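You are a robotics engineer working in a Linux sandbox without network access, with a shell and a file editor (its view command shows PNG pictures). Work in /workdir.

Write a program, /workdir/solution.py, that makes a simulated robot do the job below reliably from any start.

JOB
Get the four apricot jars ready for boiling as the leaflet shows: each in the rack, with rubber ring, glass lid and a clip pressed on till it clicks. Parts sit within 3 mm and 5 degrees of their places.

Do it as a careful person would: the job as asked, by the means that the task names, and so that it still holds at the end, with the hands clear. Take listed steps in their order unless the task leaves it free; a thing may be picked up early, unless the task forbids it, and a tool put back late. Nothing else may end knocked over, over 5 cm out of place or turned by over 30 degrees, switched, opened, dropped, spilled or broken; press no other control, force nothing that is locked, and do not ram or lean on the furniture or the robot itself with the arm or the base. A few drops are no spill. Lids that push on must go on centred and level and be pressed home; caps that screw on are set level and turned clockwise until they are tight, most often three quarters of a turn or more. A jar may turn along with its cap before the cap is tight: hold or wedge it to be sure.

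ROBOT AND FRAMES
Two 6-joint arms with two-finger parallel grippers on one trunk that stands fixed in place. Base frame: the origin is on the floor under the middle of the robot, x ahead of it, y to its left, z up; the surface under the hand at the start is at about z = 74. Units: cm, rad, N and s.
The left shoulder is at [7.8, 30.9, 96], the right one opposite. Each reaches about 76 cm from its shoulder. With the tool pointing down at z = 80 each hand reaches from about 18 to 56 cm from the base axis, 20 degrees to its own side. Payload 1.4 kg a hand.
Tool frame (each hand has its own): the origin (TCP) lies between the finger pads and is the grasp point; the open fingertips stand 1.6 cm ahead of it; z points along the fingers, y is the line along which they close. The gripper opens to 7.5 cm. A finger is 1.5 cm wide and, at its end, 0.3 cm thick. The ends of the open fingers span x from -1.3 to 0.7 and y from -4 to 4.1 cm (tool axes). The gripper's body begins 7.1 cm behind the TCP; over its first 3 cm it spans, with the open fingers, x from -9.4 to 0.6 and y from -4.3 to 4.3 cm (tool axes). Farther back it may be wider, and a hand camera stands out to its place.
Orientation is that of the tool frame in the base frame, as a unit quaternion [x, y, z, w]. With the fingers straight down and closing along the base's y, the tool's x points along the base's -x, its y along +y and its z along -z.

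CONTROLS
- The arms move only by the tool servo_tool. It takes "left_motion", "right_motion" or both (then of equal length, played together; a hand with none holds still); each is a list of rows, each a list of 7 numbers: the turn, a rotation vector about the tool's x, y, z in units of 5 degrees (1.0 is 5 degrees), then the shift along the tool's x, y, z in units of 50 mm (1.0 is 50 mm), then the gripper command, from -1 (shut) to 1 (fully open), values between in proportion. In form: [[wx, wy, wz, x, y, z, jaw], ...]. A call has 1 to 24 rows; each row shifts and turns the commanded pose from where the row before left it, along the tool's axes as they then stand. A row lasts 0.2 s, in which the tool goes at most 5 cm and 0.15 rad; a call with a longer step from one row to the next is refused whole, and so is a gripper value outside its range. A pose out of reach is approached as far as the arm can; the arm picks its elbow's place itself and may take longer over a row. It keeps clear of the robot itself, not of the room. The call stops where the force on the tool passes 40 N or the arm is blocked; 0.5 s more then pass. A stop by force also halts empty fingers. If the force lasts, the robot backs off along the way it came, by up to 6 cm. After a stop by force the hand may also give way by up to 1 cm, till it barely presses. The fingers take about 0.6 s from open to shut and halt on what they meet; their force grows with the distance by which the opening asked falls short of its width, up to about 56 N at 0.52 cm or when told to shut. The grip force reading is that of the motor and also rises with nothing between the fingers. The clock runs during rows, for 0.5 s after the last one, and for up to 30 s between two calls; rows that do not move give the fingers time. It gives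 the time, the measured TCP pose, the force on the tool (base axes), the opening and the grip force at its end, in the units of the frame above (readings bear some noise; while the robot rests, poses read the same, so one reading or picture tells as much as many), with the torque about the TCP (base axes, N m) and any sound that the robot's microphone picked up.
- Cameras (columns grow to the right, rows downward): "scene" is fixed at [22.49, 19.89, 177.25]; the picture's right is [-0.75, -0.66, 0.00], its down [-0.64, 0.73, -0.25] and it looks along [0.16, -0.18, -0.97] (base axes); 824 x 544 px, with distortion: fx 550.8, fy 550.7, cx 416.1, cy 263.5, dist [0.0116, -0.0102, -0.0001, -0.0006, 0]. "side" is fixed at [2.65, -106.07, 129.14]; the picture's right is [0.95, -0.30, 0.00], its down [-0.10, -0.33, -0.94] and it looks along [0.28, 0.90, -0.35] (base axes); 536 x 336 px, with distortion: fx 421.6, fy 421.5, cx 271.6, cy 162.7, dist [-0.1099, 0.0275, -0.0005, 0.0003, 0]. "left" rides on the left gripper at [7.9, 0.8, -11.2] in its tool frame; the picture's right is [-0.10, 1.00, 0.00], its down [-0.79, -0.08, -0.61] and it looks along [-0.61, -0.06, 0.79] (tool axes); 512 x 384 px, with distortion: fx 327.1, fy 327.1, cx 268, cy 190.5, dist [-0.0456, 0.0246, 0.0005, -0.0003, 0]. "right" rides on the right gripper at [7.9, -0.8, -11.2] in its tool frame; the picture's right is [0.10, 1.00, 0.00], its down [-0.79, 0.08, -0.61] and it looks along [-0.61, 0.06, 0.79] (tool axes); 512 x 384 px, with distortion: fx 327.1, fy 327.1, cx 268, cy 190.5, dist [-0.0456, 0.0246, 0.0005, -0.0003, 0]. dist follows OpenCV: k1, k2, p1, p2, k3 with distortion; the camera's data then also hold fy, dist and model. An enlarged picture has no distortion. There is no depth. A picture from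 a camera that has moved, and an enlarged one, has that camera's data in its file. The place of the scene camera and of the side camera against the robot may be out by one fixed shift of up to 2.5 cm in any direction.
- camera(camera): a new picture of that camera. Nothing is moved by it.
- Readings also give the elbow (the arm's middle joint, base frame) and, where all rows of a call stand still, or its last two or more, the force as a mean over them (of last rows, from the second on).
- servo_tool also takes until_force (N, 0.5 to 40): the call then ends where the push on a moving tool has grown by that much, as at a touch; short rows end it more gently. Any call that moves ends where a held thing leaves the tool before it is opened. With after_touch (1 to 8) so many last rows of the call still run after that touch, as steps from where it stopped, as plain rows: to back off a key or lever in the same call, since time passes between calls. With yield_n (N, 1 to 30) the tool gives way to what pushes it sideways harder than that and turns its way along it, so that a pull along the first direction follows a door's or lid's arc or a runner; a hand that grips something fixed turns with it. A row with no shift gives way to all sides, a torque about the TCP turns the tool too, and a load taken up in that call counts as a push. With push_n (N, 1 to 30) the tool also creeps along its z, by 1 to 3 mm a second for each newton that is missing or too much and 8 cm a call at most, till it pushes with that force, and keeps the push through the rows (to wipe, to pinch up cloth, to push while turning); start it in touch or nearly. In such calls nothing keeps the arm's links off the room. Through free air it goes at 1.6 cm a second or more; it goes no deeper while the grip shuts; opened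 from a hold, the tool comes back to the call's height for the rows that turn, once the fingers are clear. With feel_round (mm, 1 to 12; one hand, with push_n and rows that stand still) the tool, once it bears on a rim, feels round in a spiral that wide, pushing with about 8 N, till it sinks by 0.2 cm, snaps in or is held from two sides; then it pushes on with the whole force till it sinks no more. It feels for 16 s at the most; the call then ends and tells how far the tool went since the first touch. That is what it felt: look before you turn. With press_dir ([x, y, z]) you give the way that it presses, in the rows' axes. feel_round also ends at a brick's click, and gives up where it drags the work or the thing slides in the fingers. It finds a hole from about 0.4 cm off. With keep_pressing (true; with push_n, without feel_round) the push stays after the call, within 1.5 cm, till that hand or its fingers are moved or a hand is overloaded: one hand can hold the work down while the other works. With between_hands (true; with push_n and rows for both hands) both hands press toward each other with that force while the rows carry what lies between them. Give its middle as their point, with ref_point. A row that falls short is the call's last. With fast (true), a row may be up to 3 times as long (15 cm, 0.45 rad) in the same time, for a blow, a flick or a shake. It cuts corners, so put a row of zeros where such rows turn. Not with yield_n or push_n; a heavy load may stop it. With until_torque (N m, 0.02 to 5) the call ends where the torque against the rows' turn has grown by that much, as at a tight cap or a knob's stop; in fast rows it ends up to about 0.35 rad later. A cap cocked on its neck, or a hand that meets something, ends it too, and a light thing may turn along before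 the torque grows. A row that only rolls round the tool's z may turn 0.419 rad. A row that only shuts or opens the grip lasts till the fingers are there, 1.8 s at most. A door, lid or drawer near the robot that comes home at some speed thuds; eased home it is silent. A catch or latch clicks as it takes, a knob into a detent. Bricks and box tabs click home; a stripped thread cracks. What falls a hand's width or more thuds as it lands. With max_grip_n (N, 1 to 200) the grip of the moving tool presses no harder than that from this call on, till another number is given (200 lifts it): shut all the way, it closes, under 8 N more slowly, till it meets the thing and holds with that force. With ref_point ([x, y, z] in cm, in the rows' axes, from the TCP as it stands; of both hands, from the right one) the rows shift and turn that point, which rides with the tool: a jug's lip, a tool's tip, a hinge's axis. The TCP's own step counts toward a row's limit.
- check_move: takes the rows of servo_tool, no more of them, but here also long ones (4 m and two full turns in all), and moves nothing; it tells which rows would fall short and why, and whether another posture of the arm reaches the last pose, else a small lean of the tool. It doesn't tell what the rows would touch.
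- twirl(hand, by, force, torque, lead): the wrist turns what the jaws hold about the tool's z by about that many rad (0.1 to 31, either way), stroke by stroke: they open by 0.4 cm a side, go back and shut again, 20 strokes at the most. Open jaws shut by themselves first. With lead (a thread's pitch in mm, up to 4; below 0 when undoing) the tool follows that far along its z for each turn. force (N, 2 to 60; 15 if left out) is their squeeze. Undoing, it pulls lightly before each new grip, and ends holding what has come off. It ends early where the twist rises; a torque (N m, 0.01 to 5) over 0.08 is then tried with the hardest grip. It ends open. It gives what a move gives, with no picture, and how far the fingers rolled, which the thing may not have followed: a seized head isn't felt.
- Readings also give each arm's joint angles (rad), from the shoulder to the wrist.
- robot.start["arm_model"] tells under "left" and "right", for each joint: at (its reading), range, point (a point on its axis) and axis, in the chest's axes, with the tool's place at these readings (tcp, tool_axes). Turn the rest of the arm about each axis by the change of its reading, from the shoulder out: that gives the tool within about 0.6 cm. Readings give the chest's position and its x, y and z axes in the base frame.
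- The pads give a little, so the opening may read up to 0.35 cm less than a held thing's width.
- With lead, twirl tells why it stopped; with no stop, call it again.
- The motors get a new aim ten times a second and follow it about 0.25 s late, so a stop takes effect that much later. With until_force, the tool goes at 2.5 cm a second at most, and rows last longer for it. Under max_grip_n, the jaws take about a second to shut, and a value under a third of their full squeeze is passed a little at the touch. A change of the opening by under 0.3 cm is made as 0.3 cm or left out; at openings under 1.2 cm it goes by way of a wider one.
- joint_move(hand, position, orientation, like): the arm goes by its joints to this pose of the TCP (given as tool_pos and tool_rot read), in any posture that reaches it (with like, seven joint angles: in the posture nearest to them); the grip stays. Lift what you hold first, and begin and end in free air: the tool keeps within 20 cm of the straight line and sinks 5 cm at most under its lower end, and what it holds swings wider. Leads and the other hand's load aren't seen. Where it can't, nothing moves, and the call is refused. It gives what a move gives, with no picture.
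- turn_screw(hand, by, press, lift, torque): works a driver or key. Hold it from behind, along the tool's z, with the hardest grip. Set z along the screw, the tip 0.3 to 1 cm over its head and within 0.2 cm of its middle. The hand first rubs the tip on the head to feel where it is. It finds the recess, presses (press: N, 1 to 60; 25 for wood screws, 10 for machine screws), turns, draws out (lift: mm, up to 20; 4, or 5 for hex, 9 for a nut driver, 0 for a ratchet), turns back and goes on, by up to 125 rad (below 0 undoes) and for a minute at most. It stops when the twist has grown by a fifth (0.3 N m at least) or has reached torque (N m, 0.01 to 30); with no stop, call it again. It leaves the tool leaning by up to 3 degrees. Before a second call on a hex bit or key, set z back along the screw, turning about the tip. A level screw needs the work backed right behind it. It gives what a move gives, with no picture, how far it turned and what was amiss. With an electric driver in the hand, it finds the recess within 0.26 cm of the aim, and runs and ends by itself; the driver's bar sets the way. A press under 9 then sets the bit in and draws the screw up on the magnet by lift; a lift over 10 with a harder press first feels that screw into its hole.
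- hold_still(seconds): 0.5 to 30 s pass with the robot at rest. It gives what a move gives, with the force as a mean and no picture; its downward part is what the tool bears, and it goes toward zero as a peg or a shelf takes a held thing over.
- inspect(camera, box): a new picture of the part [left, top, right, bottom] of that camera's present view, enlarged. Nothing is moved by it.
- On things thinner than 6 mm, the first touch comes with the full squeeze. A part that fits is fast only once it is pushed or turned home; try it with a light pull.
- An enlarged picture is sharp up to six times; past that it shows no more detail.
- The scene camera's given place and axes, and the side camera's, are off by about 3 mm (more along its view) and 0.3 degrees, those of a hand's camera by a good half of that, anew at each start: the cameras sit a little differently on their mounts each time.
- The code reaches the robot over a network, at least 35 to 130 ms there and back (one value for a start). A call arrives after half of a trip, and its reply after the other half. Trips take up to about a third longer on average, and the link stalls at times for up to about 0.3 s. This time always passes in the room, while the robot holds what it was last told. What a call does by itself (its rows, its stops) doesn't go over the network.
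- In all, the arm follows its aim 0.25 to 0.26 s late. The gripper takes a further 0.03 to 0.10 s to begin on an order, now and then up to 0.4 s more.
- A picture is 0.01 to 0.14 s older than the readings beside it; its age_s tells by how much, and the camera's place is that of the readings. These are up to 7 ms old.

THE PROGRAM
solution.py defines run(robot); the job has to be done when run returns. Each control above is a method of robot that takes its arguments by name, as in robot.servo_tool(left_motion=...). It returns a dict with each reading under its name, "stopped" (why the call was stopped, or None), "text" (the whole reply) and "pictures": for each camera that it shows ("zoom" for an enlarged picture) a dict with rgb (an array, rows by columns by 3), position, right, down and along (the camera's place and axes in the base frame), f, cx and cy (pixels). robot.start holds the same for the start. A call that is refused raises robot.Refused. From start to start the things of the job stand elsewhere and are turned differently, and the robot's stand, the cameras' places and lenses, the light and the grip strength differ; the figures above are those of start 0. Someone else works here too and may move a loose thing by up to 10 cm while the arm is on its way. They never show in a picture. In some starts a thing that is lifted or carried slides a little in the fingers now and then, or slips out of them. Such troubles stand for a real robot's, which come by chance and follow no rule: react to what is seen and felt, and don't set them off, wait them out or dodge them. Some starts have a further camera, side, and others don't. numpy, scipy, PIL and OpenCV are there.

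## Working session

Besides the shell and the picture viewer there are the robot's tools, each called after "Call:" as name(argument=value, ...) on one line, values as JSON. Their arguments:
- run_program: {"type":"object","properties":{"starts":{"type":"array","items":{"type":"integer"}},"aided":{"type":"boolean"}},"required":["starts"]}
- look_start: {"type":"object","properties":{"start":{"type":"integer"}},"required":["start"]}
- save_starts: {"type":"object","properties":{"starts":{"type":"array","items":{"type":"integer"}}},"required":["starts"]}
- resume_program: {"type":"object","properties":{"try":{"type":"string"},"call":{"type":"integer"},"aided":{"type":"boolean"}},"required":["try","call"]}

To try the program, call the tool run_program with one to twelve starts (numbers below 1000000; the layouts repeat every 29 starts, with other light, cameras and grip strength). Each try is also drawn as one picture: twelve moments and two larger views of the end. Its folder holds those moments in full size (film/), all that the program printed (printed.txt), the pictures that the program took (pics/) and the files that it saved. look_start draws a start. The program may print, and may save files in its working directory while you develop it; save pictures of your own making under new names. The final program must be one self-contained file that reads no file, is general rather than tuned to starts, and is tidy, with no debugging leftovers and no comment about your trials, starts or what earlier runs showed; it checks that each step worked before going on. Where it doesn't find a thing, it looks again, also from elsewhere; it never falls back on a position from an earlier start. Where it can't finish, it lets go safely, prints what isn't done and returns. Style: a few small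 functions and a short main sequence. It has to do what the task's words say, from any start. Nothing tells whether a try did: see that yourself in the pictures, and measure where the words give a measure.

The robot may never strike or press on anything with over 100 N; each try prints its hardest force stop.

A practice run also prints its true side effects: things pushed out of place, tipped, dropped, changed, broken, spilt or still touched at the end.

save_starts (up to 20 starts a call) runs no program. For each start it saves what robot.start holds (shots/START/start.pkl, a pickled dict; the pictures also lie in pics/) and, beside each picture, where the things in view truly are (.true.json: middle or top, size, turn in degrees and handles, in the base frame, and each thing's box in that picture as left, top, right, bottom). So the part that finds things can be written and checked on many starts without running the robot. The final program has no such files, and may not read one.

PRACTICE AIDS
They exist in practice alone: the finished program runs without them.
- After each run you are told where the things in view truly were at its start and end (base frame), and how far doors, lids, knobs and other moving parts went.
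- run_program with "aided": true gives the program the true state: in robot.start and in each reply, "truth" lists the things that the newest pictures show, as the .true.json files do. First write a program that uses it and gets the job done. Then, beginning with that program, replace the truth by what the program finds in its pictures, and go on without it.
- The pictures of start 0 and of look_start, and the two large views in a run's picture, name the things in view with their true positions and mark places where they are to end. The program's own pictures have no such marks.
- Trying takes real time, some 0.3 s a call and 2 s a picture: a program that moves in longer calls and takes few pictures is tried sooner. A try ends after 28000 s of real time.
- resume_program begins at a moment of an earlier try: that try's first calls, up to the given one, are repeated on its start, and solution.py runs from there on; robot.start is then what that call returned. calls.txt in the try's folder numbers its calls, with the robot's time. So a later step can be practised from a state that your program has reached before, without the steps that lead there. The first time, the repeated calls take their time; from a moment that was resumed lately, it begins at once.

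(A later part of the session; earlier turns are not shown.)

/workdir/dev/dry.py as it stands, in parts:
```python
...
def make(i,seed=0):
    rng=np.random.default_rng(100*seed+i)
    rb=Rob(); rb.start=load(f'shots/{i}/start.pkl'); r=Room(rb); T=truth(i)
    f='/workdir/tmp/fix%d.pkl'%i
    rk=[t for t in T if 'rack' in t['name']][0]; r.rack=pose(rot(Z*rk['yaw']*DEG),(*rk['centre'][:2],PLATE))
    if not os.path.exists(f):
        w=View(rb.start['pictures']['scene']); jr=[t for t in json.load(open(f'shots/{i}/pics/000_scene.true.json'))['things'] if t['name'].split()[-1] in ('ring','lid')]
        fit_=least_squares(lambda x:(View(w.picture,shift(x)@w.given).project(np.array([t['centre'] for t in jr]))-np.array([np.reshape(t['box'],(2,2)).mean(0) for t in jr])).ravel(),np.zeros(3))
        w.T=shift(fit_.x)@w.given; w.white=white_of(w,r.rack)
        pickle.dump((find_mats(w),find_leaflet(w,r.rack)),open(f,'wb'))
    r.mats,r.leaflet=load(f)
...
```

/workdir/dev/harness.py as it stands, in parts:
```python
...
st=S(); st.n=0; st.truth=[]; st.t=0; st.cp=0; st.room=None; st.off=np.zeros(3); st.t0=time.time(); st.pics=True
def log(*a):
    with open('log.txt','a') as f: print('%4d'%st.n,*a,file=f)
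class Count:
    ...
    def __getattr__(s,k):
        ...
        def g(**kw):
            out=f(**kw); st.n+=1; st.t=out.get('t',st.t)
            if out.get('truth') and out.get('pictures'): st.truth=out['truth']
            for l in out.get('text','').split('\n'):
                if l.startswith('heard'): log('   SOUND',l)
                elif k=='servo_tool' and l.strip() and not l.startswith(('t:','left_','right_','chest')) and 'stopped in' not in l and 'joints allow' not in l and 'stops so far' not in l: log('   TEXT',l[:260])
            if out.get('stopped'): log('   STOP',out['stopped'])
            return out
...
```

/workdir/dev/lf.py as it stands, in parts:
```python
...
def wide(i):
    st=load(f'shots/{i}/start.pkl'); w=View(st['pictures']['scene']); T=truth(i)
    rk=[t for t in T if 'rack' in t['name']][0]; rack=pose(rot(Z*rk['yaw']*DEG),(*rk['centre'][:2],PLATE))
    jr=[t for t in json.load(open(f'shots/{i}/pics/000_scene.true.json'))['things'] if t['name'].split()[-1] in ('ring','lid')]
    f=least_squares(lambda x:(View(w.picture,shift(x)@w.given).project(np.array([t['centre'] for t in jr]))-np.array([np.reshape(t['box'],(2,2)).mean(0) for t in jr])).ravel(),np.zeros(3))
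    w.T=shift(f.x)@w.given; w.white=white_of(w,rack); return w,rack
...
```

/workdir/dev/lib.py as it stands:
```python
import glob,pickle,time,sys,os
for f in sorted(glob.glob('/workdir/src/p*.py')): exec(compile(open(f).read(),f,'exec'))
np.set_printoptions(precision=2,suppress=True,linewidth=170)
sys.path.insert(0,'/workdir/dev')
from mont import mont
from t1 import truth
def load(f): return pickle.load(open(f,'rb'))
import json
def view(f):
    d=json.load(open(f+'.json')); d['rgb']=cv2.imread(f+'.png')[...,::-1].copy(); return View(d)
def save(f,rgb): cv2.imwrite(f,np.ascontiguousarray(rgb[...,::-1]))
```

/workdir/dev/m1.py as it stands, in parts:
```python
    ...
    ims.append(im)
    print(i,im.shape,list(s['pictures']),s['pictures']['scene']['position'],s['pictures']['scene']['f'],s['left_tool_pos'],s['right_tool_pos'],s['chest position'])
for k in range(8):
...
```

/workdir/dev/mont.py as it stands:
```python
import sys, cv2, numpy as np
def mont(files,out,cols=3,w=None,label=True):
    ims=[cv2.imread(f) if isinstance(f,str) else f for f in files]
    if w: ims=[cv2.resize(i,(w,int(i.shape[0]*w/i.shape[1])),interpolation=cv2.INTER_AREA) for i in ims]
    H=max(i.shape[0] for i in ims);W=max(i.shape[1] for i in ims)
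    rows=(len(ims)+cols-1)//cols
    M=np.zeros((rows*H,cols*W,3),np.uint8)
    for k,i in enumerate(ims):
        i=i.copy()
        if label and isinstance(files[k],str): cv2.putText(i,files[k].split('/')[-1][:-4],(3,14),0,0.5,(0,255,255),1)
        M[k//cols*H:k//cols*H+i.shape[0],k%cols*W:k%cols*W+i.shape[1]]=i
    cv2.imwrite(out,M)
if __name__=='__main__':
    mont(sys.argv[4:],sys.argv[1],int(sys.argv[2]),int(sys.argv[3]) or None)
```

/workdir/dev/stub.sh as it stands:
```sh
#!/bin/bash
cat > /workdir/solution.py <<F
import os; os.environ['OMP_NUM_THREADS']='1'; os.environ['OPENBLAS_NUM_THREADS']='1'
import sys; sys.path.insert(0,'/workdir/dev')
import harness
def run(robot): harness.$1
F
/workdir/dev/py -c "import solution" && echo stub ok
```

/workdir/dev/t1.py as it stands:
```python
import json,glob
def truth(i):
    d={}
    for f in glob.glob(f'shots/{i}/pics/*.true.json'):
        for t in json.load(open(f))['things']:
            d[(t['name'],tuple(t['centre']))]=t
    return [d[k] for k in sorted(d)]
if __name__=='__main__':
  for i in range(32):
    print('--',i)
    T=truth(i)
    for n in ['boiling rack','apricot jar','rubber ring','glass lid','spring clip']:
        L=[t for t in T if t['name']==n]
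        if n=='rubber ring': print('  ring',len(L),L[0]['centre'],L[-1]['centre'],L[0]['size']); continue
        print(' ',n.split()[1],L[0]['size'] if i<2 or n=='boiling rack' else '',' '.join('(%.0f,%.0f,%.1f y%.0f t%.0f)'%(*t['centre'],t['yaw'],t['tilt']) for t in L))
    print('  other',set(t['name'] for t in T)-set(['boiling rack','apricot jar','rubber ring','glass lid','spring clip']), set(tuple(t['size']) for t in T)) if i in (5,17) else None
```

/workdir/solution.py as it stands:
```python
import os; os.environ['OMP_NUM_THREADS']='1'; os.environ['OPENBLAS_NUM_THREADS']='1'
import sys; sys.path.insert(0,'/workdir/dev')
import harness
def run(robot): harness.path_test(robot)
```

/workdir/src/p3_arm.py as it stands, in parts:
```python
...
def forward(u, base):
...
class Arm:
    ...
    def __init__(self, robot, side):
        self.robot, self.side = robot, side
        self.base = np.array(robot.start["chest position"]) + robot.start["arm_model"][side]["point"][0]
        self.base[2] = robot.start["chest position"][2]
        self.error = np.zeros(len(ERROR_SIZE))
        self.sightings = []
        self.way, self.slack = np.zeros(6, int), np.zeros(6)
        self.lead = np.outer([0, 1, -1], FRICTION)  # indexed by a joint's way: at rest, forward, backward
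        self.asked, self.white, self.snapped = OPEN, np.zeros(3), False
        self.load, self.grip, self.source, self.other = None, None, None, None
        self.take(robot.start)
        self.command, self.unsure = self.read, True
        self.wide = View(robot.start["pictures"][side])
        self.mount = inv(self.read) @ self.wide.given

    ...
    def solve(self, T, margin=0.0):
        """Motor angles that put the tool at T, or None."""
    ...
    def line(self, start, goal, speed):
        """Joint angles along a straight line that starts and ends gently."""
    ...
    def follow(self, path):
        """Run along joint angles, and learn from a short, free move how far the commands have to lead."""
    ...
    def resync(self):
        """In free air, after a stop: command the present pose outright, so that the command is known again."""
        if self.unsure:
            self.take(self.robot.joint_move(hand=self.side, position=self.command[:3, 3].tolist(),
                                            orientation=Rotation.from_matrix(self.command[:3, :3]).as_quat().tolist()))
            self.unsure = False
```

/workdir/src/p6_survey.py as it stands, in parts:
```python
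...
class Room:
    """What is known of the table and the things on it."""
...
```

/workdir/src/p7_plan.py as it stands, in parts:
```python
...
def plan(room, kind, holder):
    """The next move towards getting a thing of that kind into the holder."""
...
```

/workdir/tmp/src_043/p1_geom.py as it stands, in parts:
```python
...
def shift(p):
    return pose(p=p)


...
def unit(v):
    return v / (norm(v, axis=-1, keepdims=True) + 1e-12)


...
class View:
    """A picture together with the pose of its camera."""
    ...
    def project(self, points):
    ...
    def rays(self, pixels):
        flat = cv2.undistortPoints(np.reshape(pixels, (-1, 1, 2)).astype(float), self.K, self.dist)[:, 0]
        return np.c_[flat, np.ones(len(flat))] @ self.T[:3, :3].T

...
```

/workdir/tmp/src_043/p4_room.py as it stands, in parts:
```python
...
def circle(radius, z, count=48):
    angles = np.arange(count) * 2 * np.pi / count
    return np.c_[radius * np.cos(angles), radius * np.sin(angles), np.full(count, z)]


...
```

```bash
cd /workdir && dev/py - <<'E'
from lib import *
ims=[]
for n in ('011_side','008_scene'):
    d=json.load(open(f'runs/046_start4/pics/{n}.json')); d['rgb']=cv2.imread(f'runs/046_start4/pics/{n}.png')
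    v=View(d); im=d['rgb'].copy()
    for p in ([40,-40,114],[28,-37,118],[16,-33,121]): cv2.circle(im,tuple(int(c) for c in v.project(np.array(p,float))),4,(0,0,255),1)
    ims.append(cv2.resize(im,(800,520)))
cv2.imwrite('tmp/m.png',np.hstack(ims))
E
```

```text
(no output)
```

View /workdir/tmp/m.png

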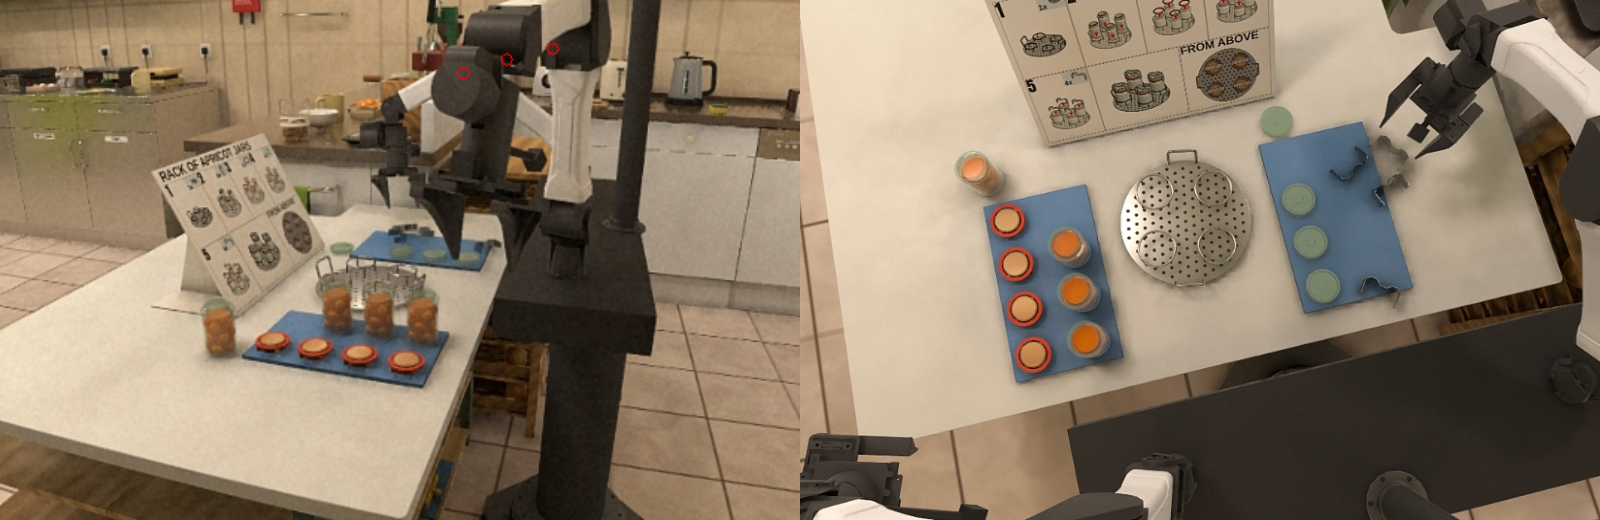

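```bash
cd /workdir && grep -l "leant" runs/*/log.txt runs/*/printed.txt 2>/dev/null; grep -h "leant" runs/*/log.txt | sed 's/^ *[0-9]* *//; s/up to.*//' | sort | uniq -c; cat >> dev/harness.py <<'E'
def path_test(robot):
    robot=Count(robot); st.most=99; st.trace=True
    room=Room(robot); a=room.left
    a.resync(); room.right.resync()
    for u in ([-0.9,0.0,1.45,0.2,0,0],[-1.2,0.0,1.45,0.6,0,0]):
        a.follow(list(a.u+(np.array(u)-a.u)*k/12 for k in range(1,13))); log(a.T@a.mount)
        robot.camera(camera='left'); robot.camera(camera='side')
E
dev/stub.sh 'path_test(robot)'; dev/py - <<'E'
from lib import *
class R: start=load('shots/4/start.pkl')
a=Arm(R,'left')
for u in ([-0.9,0.0,1.45,0.2,0,0],[-1.2,0.0,1.45,0.6,0,0],[-1.1,0,1.45,0.9,0,0]):
    T=forward(np.array(u),a.base); C=T@a.mount; print(T[:3,3],C[:3,3],C[:3,2],View(a.wide.picture,C).project(np.array([42,-41,115.])))
E
```

```text
runs/043_start4/log.txt
runs/046_start4/log.txt
     11 TEXT the right forearm leant on something, 
stub ok
[ 36.6   -8.53 125.01] [ 29.93   1.18 118.06] [ 0.47 -0.69  0.54] [108.04 -35.19]
[ 22.28 -11.83 116.31] [ 18.14   1.07 114.49] [ 0.3  -0.94  0.17] [332.18 130.51]
[ 23.97  -5.28 111.28] [ 18.59   7.08 113.54] [ 0.4  -0.91 -0.12] [285.49 239.21]
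```

```bash
cd /workdir && cat >> dev/harness.py <<'E'
def path_test(robot):
    robot=Count(robot); st.most=99; st.trace=True
    room=Room(robot); a=room.left
    a.resync(); room.right.resync(); room.right.go(PARK['right'])
    for u in ([-1.1,0.0,1.45,0.75,0,0],[-1.1,-0.8,2.2,0.6,0,0]):
        a.follow(list(a.u+(np.array(u)-a.u)*k/12 for k in range(1,13))); log(a.T@a.mount)
        robot.camera(camera='left'); robot.camera(camera='side')
E
dev/stub.sh 'path_test(robot)'
```

```text
stub ok
```

Call:
run_program(starts=[4])

```text
start 4: the program ran to its end; ended at 13 s after 9 calls; force stops 0; side effects: none; picture: runs/047_start4/film.png
truly, at the start (base frame, cm): boiling rack middle [45.3, 19.2, 76.4], turned -10.0 degrees; apricot jar middle [28.8, 38.7, 79.0], turned -90.0 degrees; rubber ring middle [28.8, 48.5, 75.9], turned -90.0 degrees; glass lid middle [28.8, -0.5, 75.4], turned -90.0 degrees; apricot jar middle [36.6, 38.7, 79.0], turned -90.0 degrees; rubber ring middle [36.6, 48.5, 75.9], turned -90.0 degrees; glass lid middle [36.6, -0.5, 75.4], turned -90.0 degrees; apricot jar middle [44.4, 38.7, 79.0], turned -90.0 degrees; rubber ring middle [44.4, 48.5, 75.9], turned -90.0 degrees; glass lid middle [44.4, -0.5, 75.4], turned -90.0 degrees; apricot jar middle [60.7, 51.0, 78.2], turned 177.0 degrees; rubber ring middle [52.2, 48.5, 75.9], turned -90.0 degrees; glass lid middle [59.4, -0.7, 74.6], turned -19.0 degrees; spring clip middle [25.6, -9.6, 75.6], turned 52.0 degrees; spring clip middle [48.5, -10.8, 75.6], turned -58.0 degrees; spring clip middle [49.1, -18.4, 75.3], turned 35.0 degrees
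truly, at the end (base frame, cm): boiling rack middle [45.3, 19.2, 76.4], turned -10.0 degrees; apricot jar middle [28.8, 38.7, 79.0], turned -90.0 degrees; rubber ring middle [28.8, 48.5, 75.9], turned -90.0 degrees; glass lid middle [28.8, -0.5, 75.4], turned -90.0 degrees; apricot jar middle [36.6, 38.7, 79.0], turned -90.0 degrees; rubber ring middle [36.6, 48.5, 75.9], turned -90.0 degrees; glass lid middle [36.6, -0.5, 75.4], turned -90.0 degrees; apricot jar middle [44.4, 38.7, 79.0], turned -90.0 degrees; rubber ring middle [44.4, 48.5, 75.9], turned -90.0 degrees; glass lid middle [44.4, -0.5, 75.4], turned -90.0 degrees; apricot jar middle [60.7, 51.0, 78.2], turned 177.0 degrees; rubber ring middle [52.2, 48.5, 75.9], turned -90.0 degrees; glass lid middle [59.4, -0.7, 74.6], turned -19.0 degrees; spring clip middle [25.6, -9.6, 75.6], turned 52.0 degrees; spring clip middle [48.5, -10.8, 75.6], turned -58.0 degrees; spring clip middle [49.1, -18.4, 75.3], turned 35.0 degrees
```

```bash
cd /workdir && dev/py dev/mont.py tmp/m.png 2 700 $(ls runs/047_start4/pics/*.png | grep -v 000_)
```

```text
(no output)
```

View /workdir/tmp/m.png

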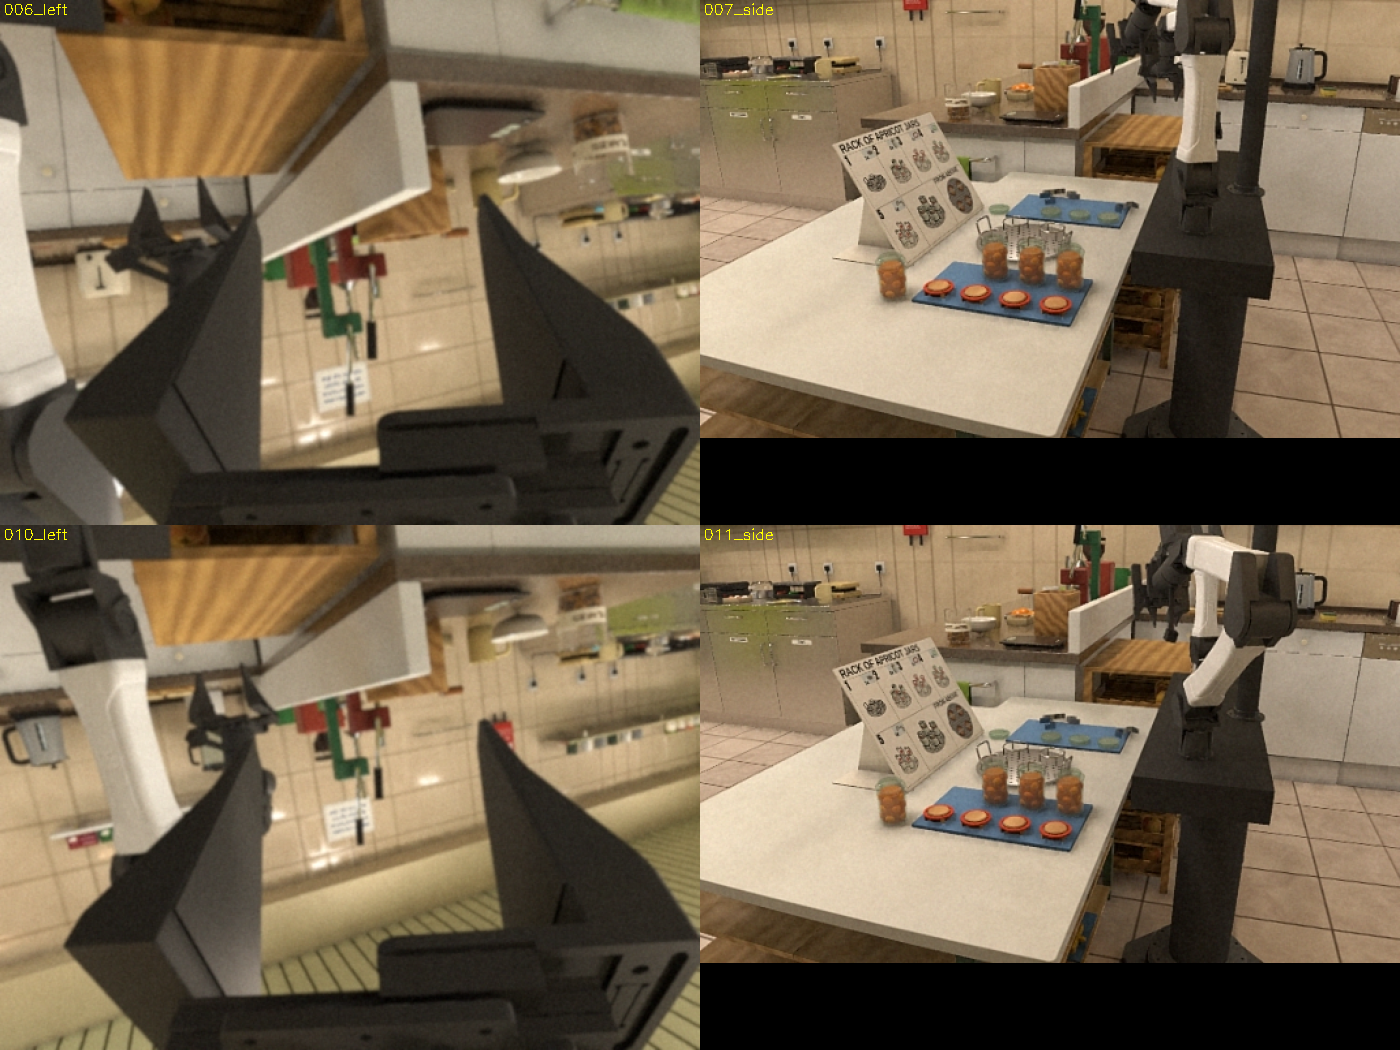

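```bash
cd /workdir && dev/py - <<'E'
from lib import *
ims=[]
for i in range(29):
    s=load(f'shots/{i}/start.pkl'); P=s['pictures']; T=truth(i); c=np.array([t['centre'] for t in T])
    print(i,np.round(P['scene']['position']),'L',np.round(s['left_tool_pos']),'R',np.round(s['right_tool_pos']),'y',c[:,1].min(),c[:,1].max(),end=' | ' if i%2==0 else '\n')
    if 'side' in P:
        im=cv2.resize(P['side']['rgb'][...,::-1],(400,250)).copy(); cv2.putText(im,str(i),(5,20),0,0.7,(0,255,255),2); ims.append(im)
while len(ims)%4: ims.append(ims[0]*0)
cv2.imwrite('tmp/m.png',np.vstack([np.hstack(ims[k:k+4]) for k in range(0,len(ims),4)]))
E
```

```text
0 [ 22.  20. 177.] L [28. 43. 96.] R [ 34. -19.  96.] y -28.2 38.5 | 1 [ 24.  40. 177.] L [31. 54. 96.] R [ 31. -10.  96.] y -16.5 48.5
2 [ 17.  12. 177.] L [29. 42. 96.] R [ 32. -23. 101.] y -27.8 38.4 | 3 [ 34.  29. 175.] L [30. 40. 98.] R [ 28. -28.  96.] y -35.8 33.5
4 [ 22.  21. 180.] L [ 29.  16. 100.] R [ 30. -14. 101.] y -18.4 51.0 | 5 [ 25.  26. 176.] L [29. 42. 96.] R [ 32. -23. 103.] y -31.2 38.5
6 [ -7.  31. 207.] L [ 30.  15. 101.] R [ 35. -18.  96.] y -21.8 45.5 | 7 [ 11.  13. 177.] L [26. 47. 96.] R [ 31. -13.  96.] y -27.8 48.5
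8 [ 23.  21. 178.] L [ 30.  14. 100.] R [ 29. -17. 100.] y -21.9 44.6 | 9 [ 12.  12. 177.] L [28. 44. 95.] R [ 33. -22. 101.] y -30.8 39.1
10 [ 28.  31. 171.] L [29. 41. 96.] R [ 31. -24.  96.] y -35.2 33.5 | 11 [ 13.  24. 174.] L [28. 44. 96.] R [ 30. -14.  96.] y -30.9 38.7
12 [ 26.  30. 174.] L [29. 41. 96.] R [ 28. -18. 100.] y -40.8 33.5 | 13 [ 16.  10. 176.] L [30. 41. 96.] R [ 36. -24.  96.] y -36.0 33.5
14 [  5.  40. 209.] L [35. 19. 96.] R [ 31. -12.  96.] y -16.2 50.3 | 15 [ 32.  -3. 178.] L [29. 42. 99.] R [ 33. -22.  96.] y -28.6 34.2
16 [  2.  27. 208.] L [ 25.  10. 102.] R [ 35. -19.  96.] y -24.6 43.5 | 17 [ 18.  21. 177.] L [30. 41. 96.] R [ 34. -21.  99.] y -34.4 33.5
18 [ 13.  34. 180.] L [30. 14. 96.] R [ 31. -13.  96.] y -22.0 44.3 | 19 [ 27.  20. 187.] L [32. 24. 96.] R [ 29. -42.  96.] y -14.6 53.5
20 [ 14.  30. 175.] L [30. 13. 96.] R [ 34. -20.  96.] y -22.4 44.4 | 21 [ 24.  33. 180.] L [31. 54. 96.] R [32. -8. 96.] y -15.9 48.5
22 [  4.   5. 174.] L [28. 44. 96.] R [ 29. -16. 100.] y -23.9 43.5 | 23 [  2.  35. 208.] L [32. 23. 99.] R [27. -6. 96.] y -12.3 48.5
24 [-10.  32. 205.] L [ 31.  14. 101.] R [ 35. -17.  96.] y -24.4 43.5 | 25 [ 10.  13. 174.] L [28. 42. 96.] R [ 31. -24.  98.] y -32.0 39.3
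26 [ 21.  19. 180.] L [30. 54. 96.] R [ 26.  -9. 102.] y -17.4 50.3 | 27 [  3.  -4. 173.] L [27. 45. 96.] R [ 29. -16. 103.] y -21.7 43.5
28 [ 18.  16. 177.] L [29. 42. 96.] R [ 31. -24.  99.] y -29.6 40.1 | 
```

View /workdir/tmp/m.png

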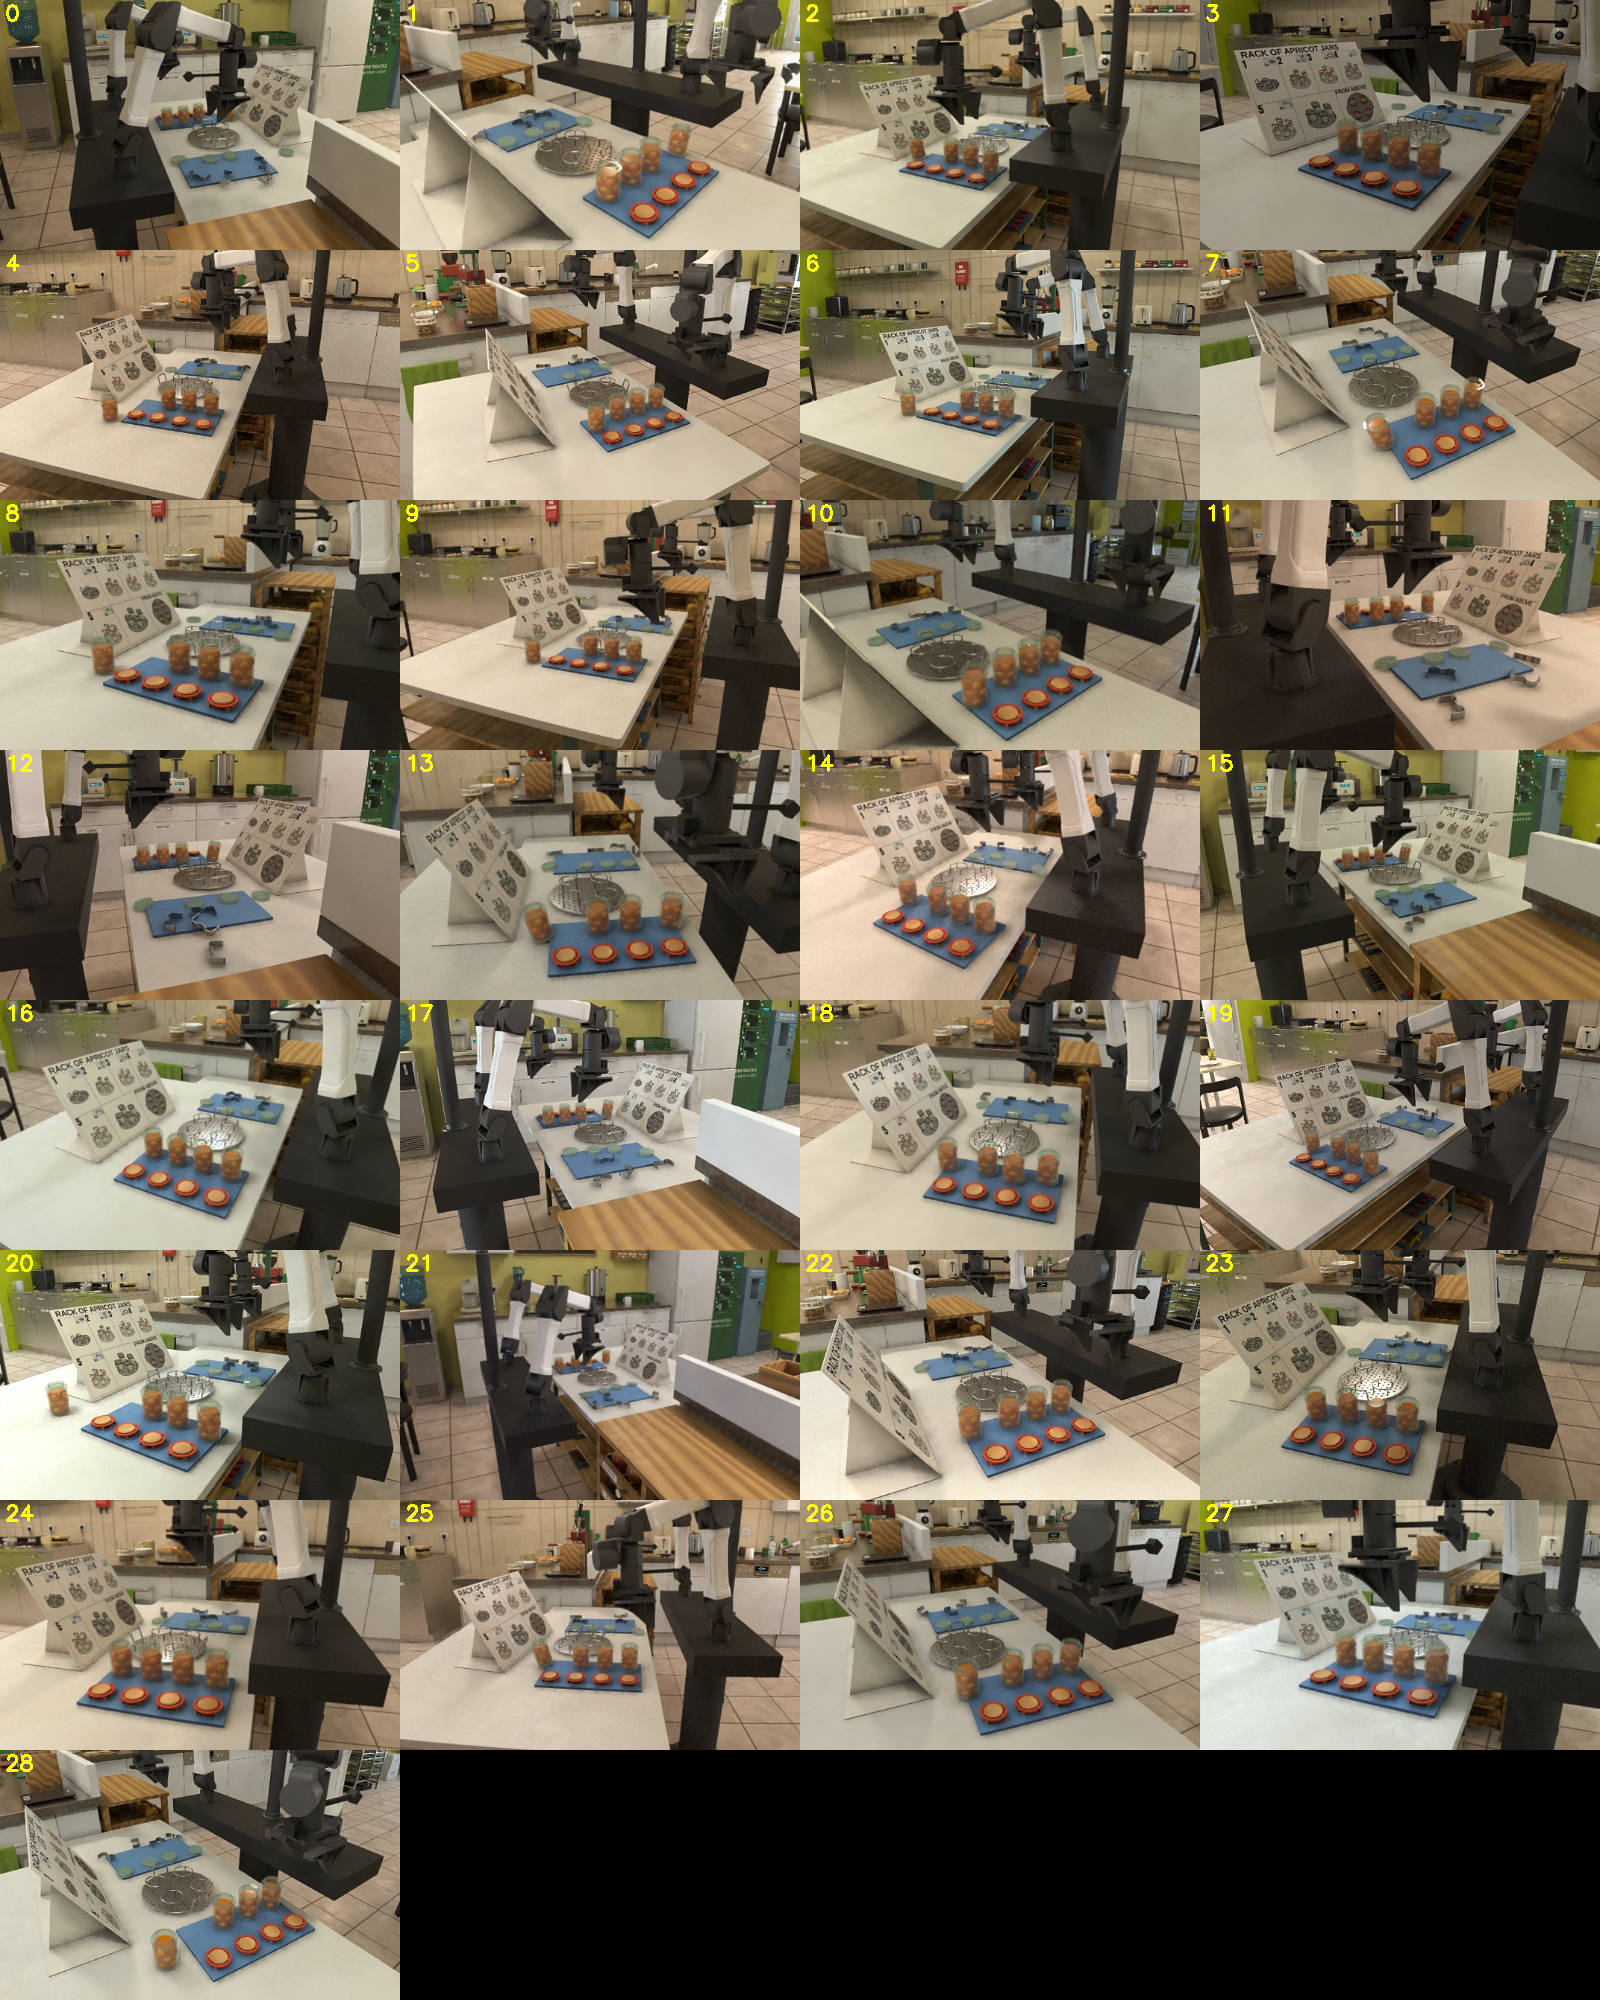

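```bash
cd /workdir && dev/py - <<'E'
from lib import *
def V(f):
    d=json.load(open(f+'.json')); d['rgb']=cv2.imread(f+'.png'); return View(d)
A=np.zeros((3,3)); b=np.zeros(3)
for f,px in (('007_side',(288,66)),('006_left',(309,139)),('010_left',(314,108))):
    v=V('runs/047_start4/pics/'+f); d=unit(v.rays(np.array(px,float))[0]); M=np.eye(3)-np.outer(d,d); A+=M; b+=M@v.T[:3,3]
print('corner',np.linalg.solve(A,b))
ims=[]
for i in range(29):
    s=load(f'shots/{i}/start.pkl'); v=View(s['pictures']['scene'])
    im=v.plan(shift((42,-35,TABLE)),(40,35),3)[...,::-1].copy()
    for y in (-30,-40,-50,-60): cv2.line(im,(0,int((y+70)*3)),(240,int((y+70)*3)),(0,0,255),1)
    for x in (20,40,60): cv2.line(im,(int((x-2)*3),0),(int((x-2)*3),210),(0,255,0),1)
    im=im[::-1].copy(); cv2.putText(im,str(i),(5,20),0,0.7,(0,255,255),2); ims.append(im)
ims.append(ims[0]*0)
cv2.imwrite('tmp/m.png',np.vstack([np.hstack(ims[k:k+6]) for k in range(0,30,6)]))
E
```

```text
corner [ 49.05 -40.73 107.34]
```

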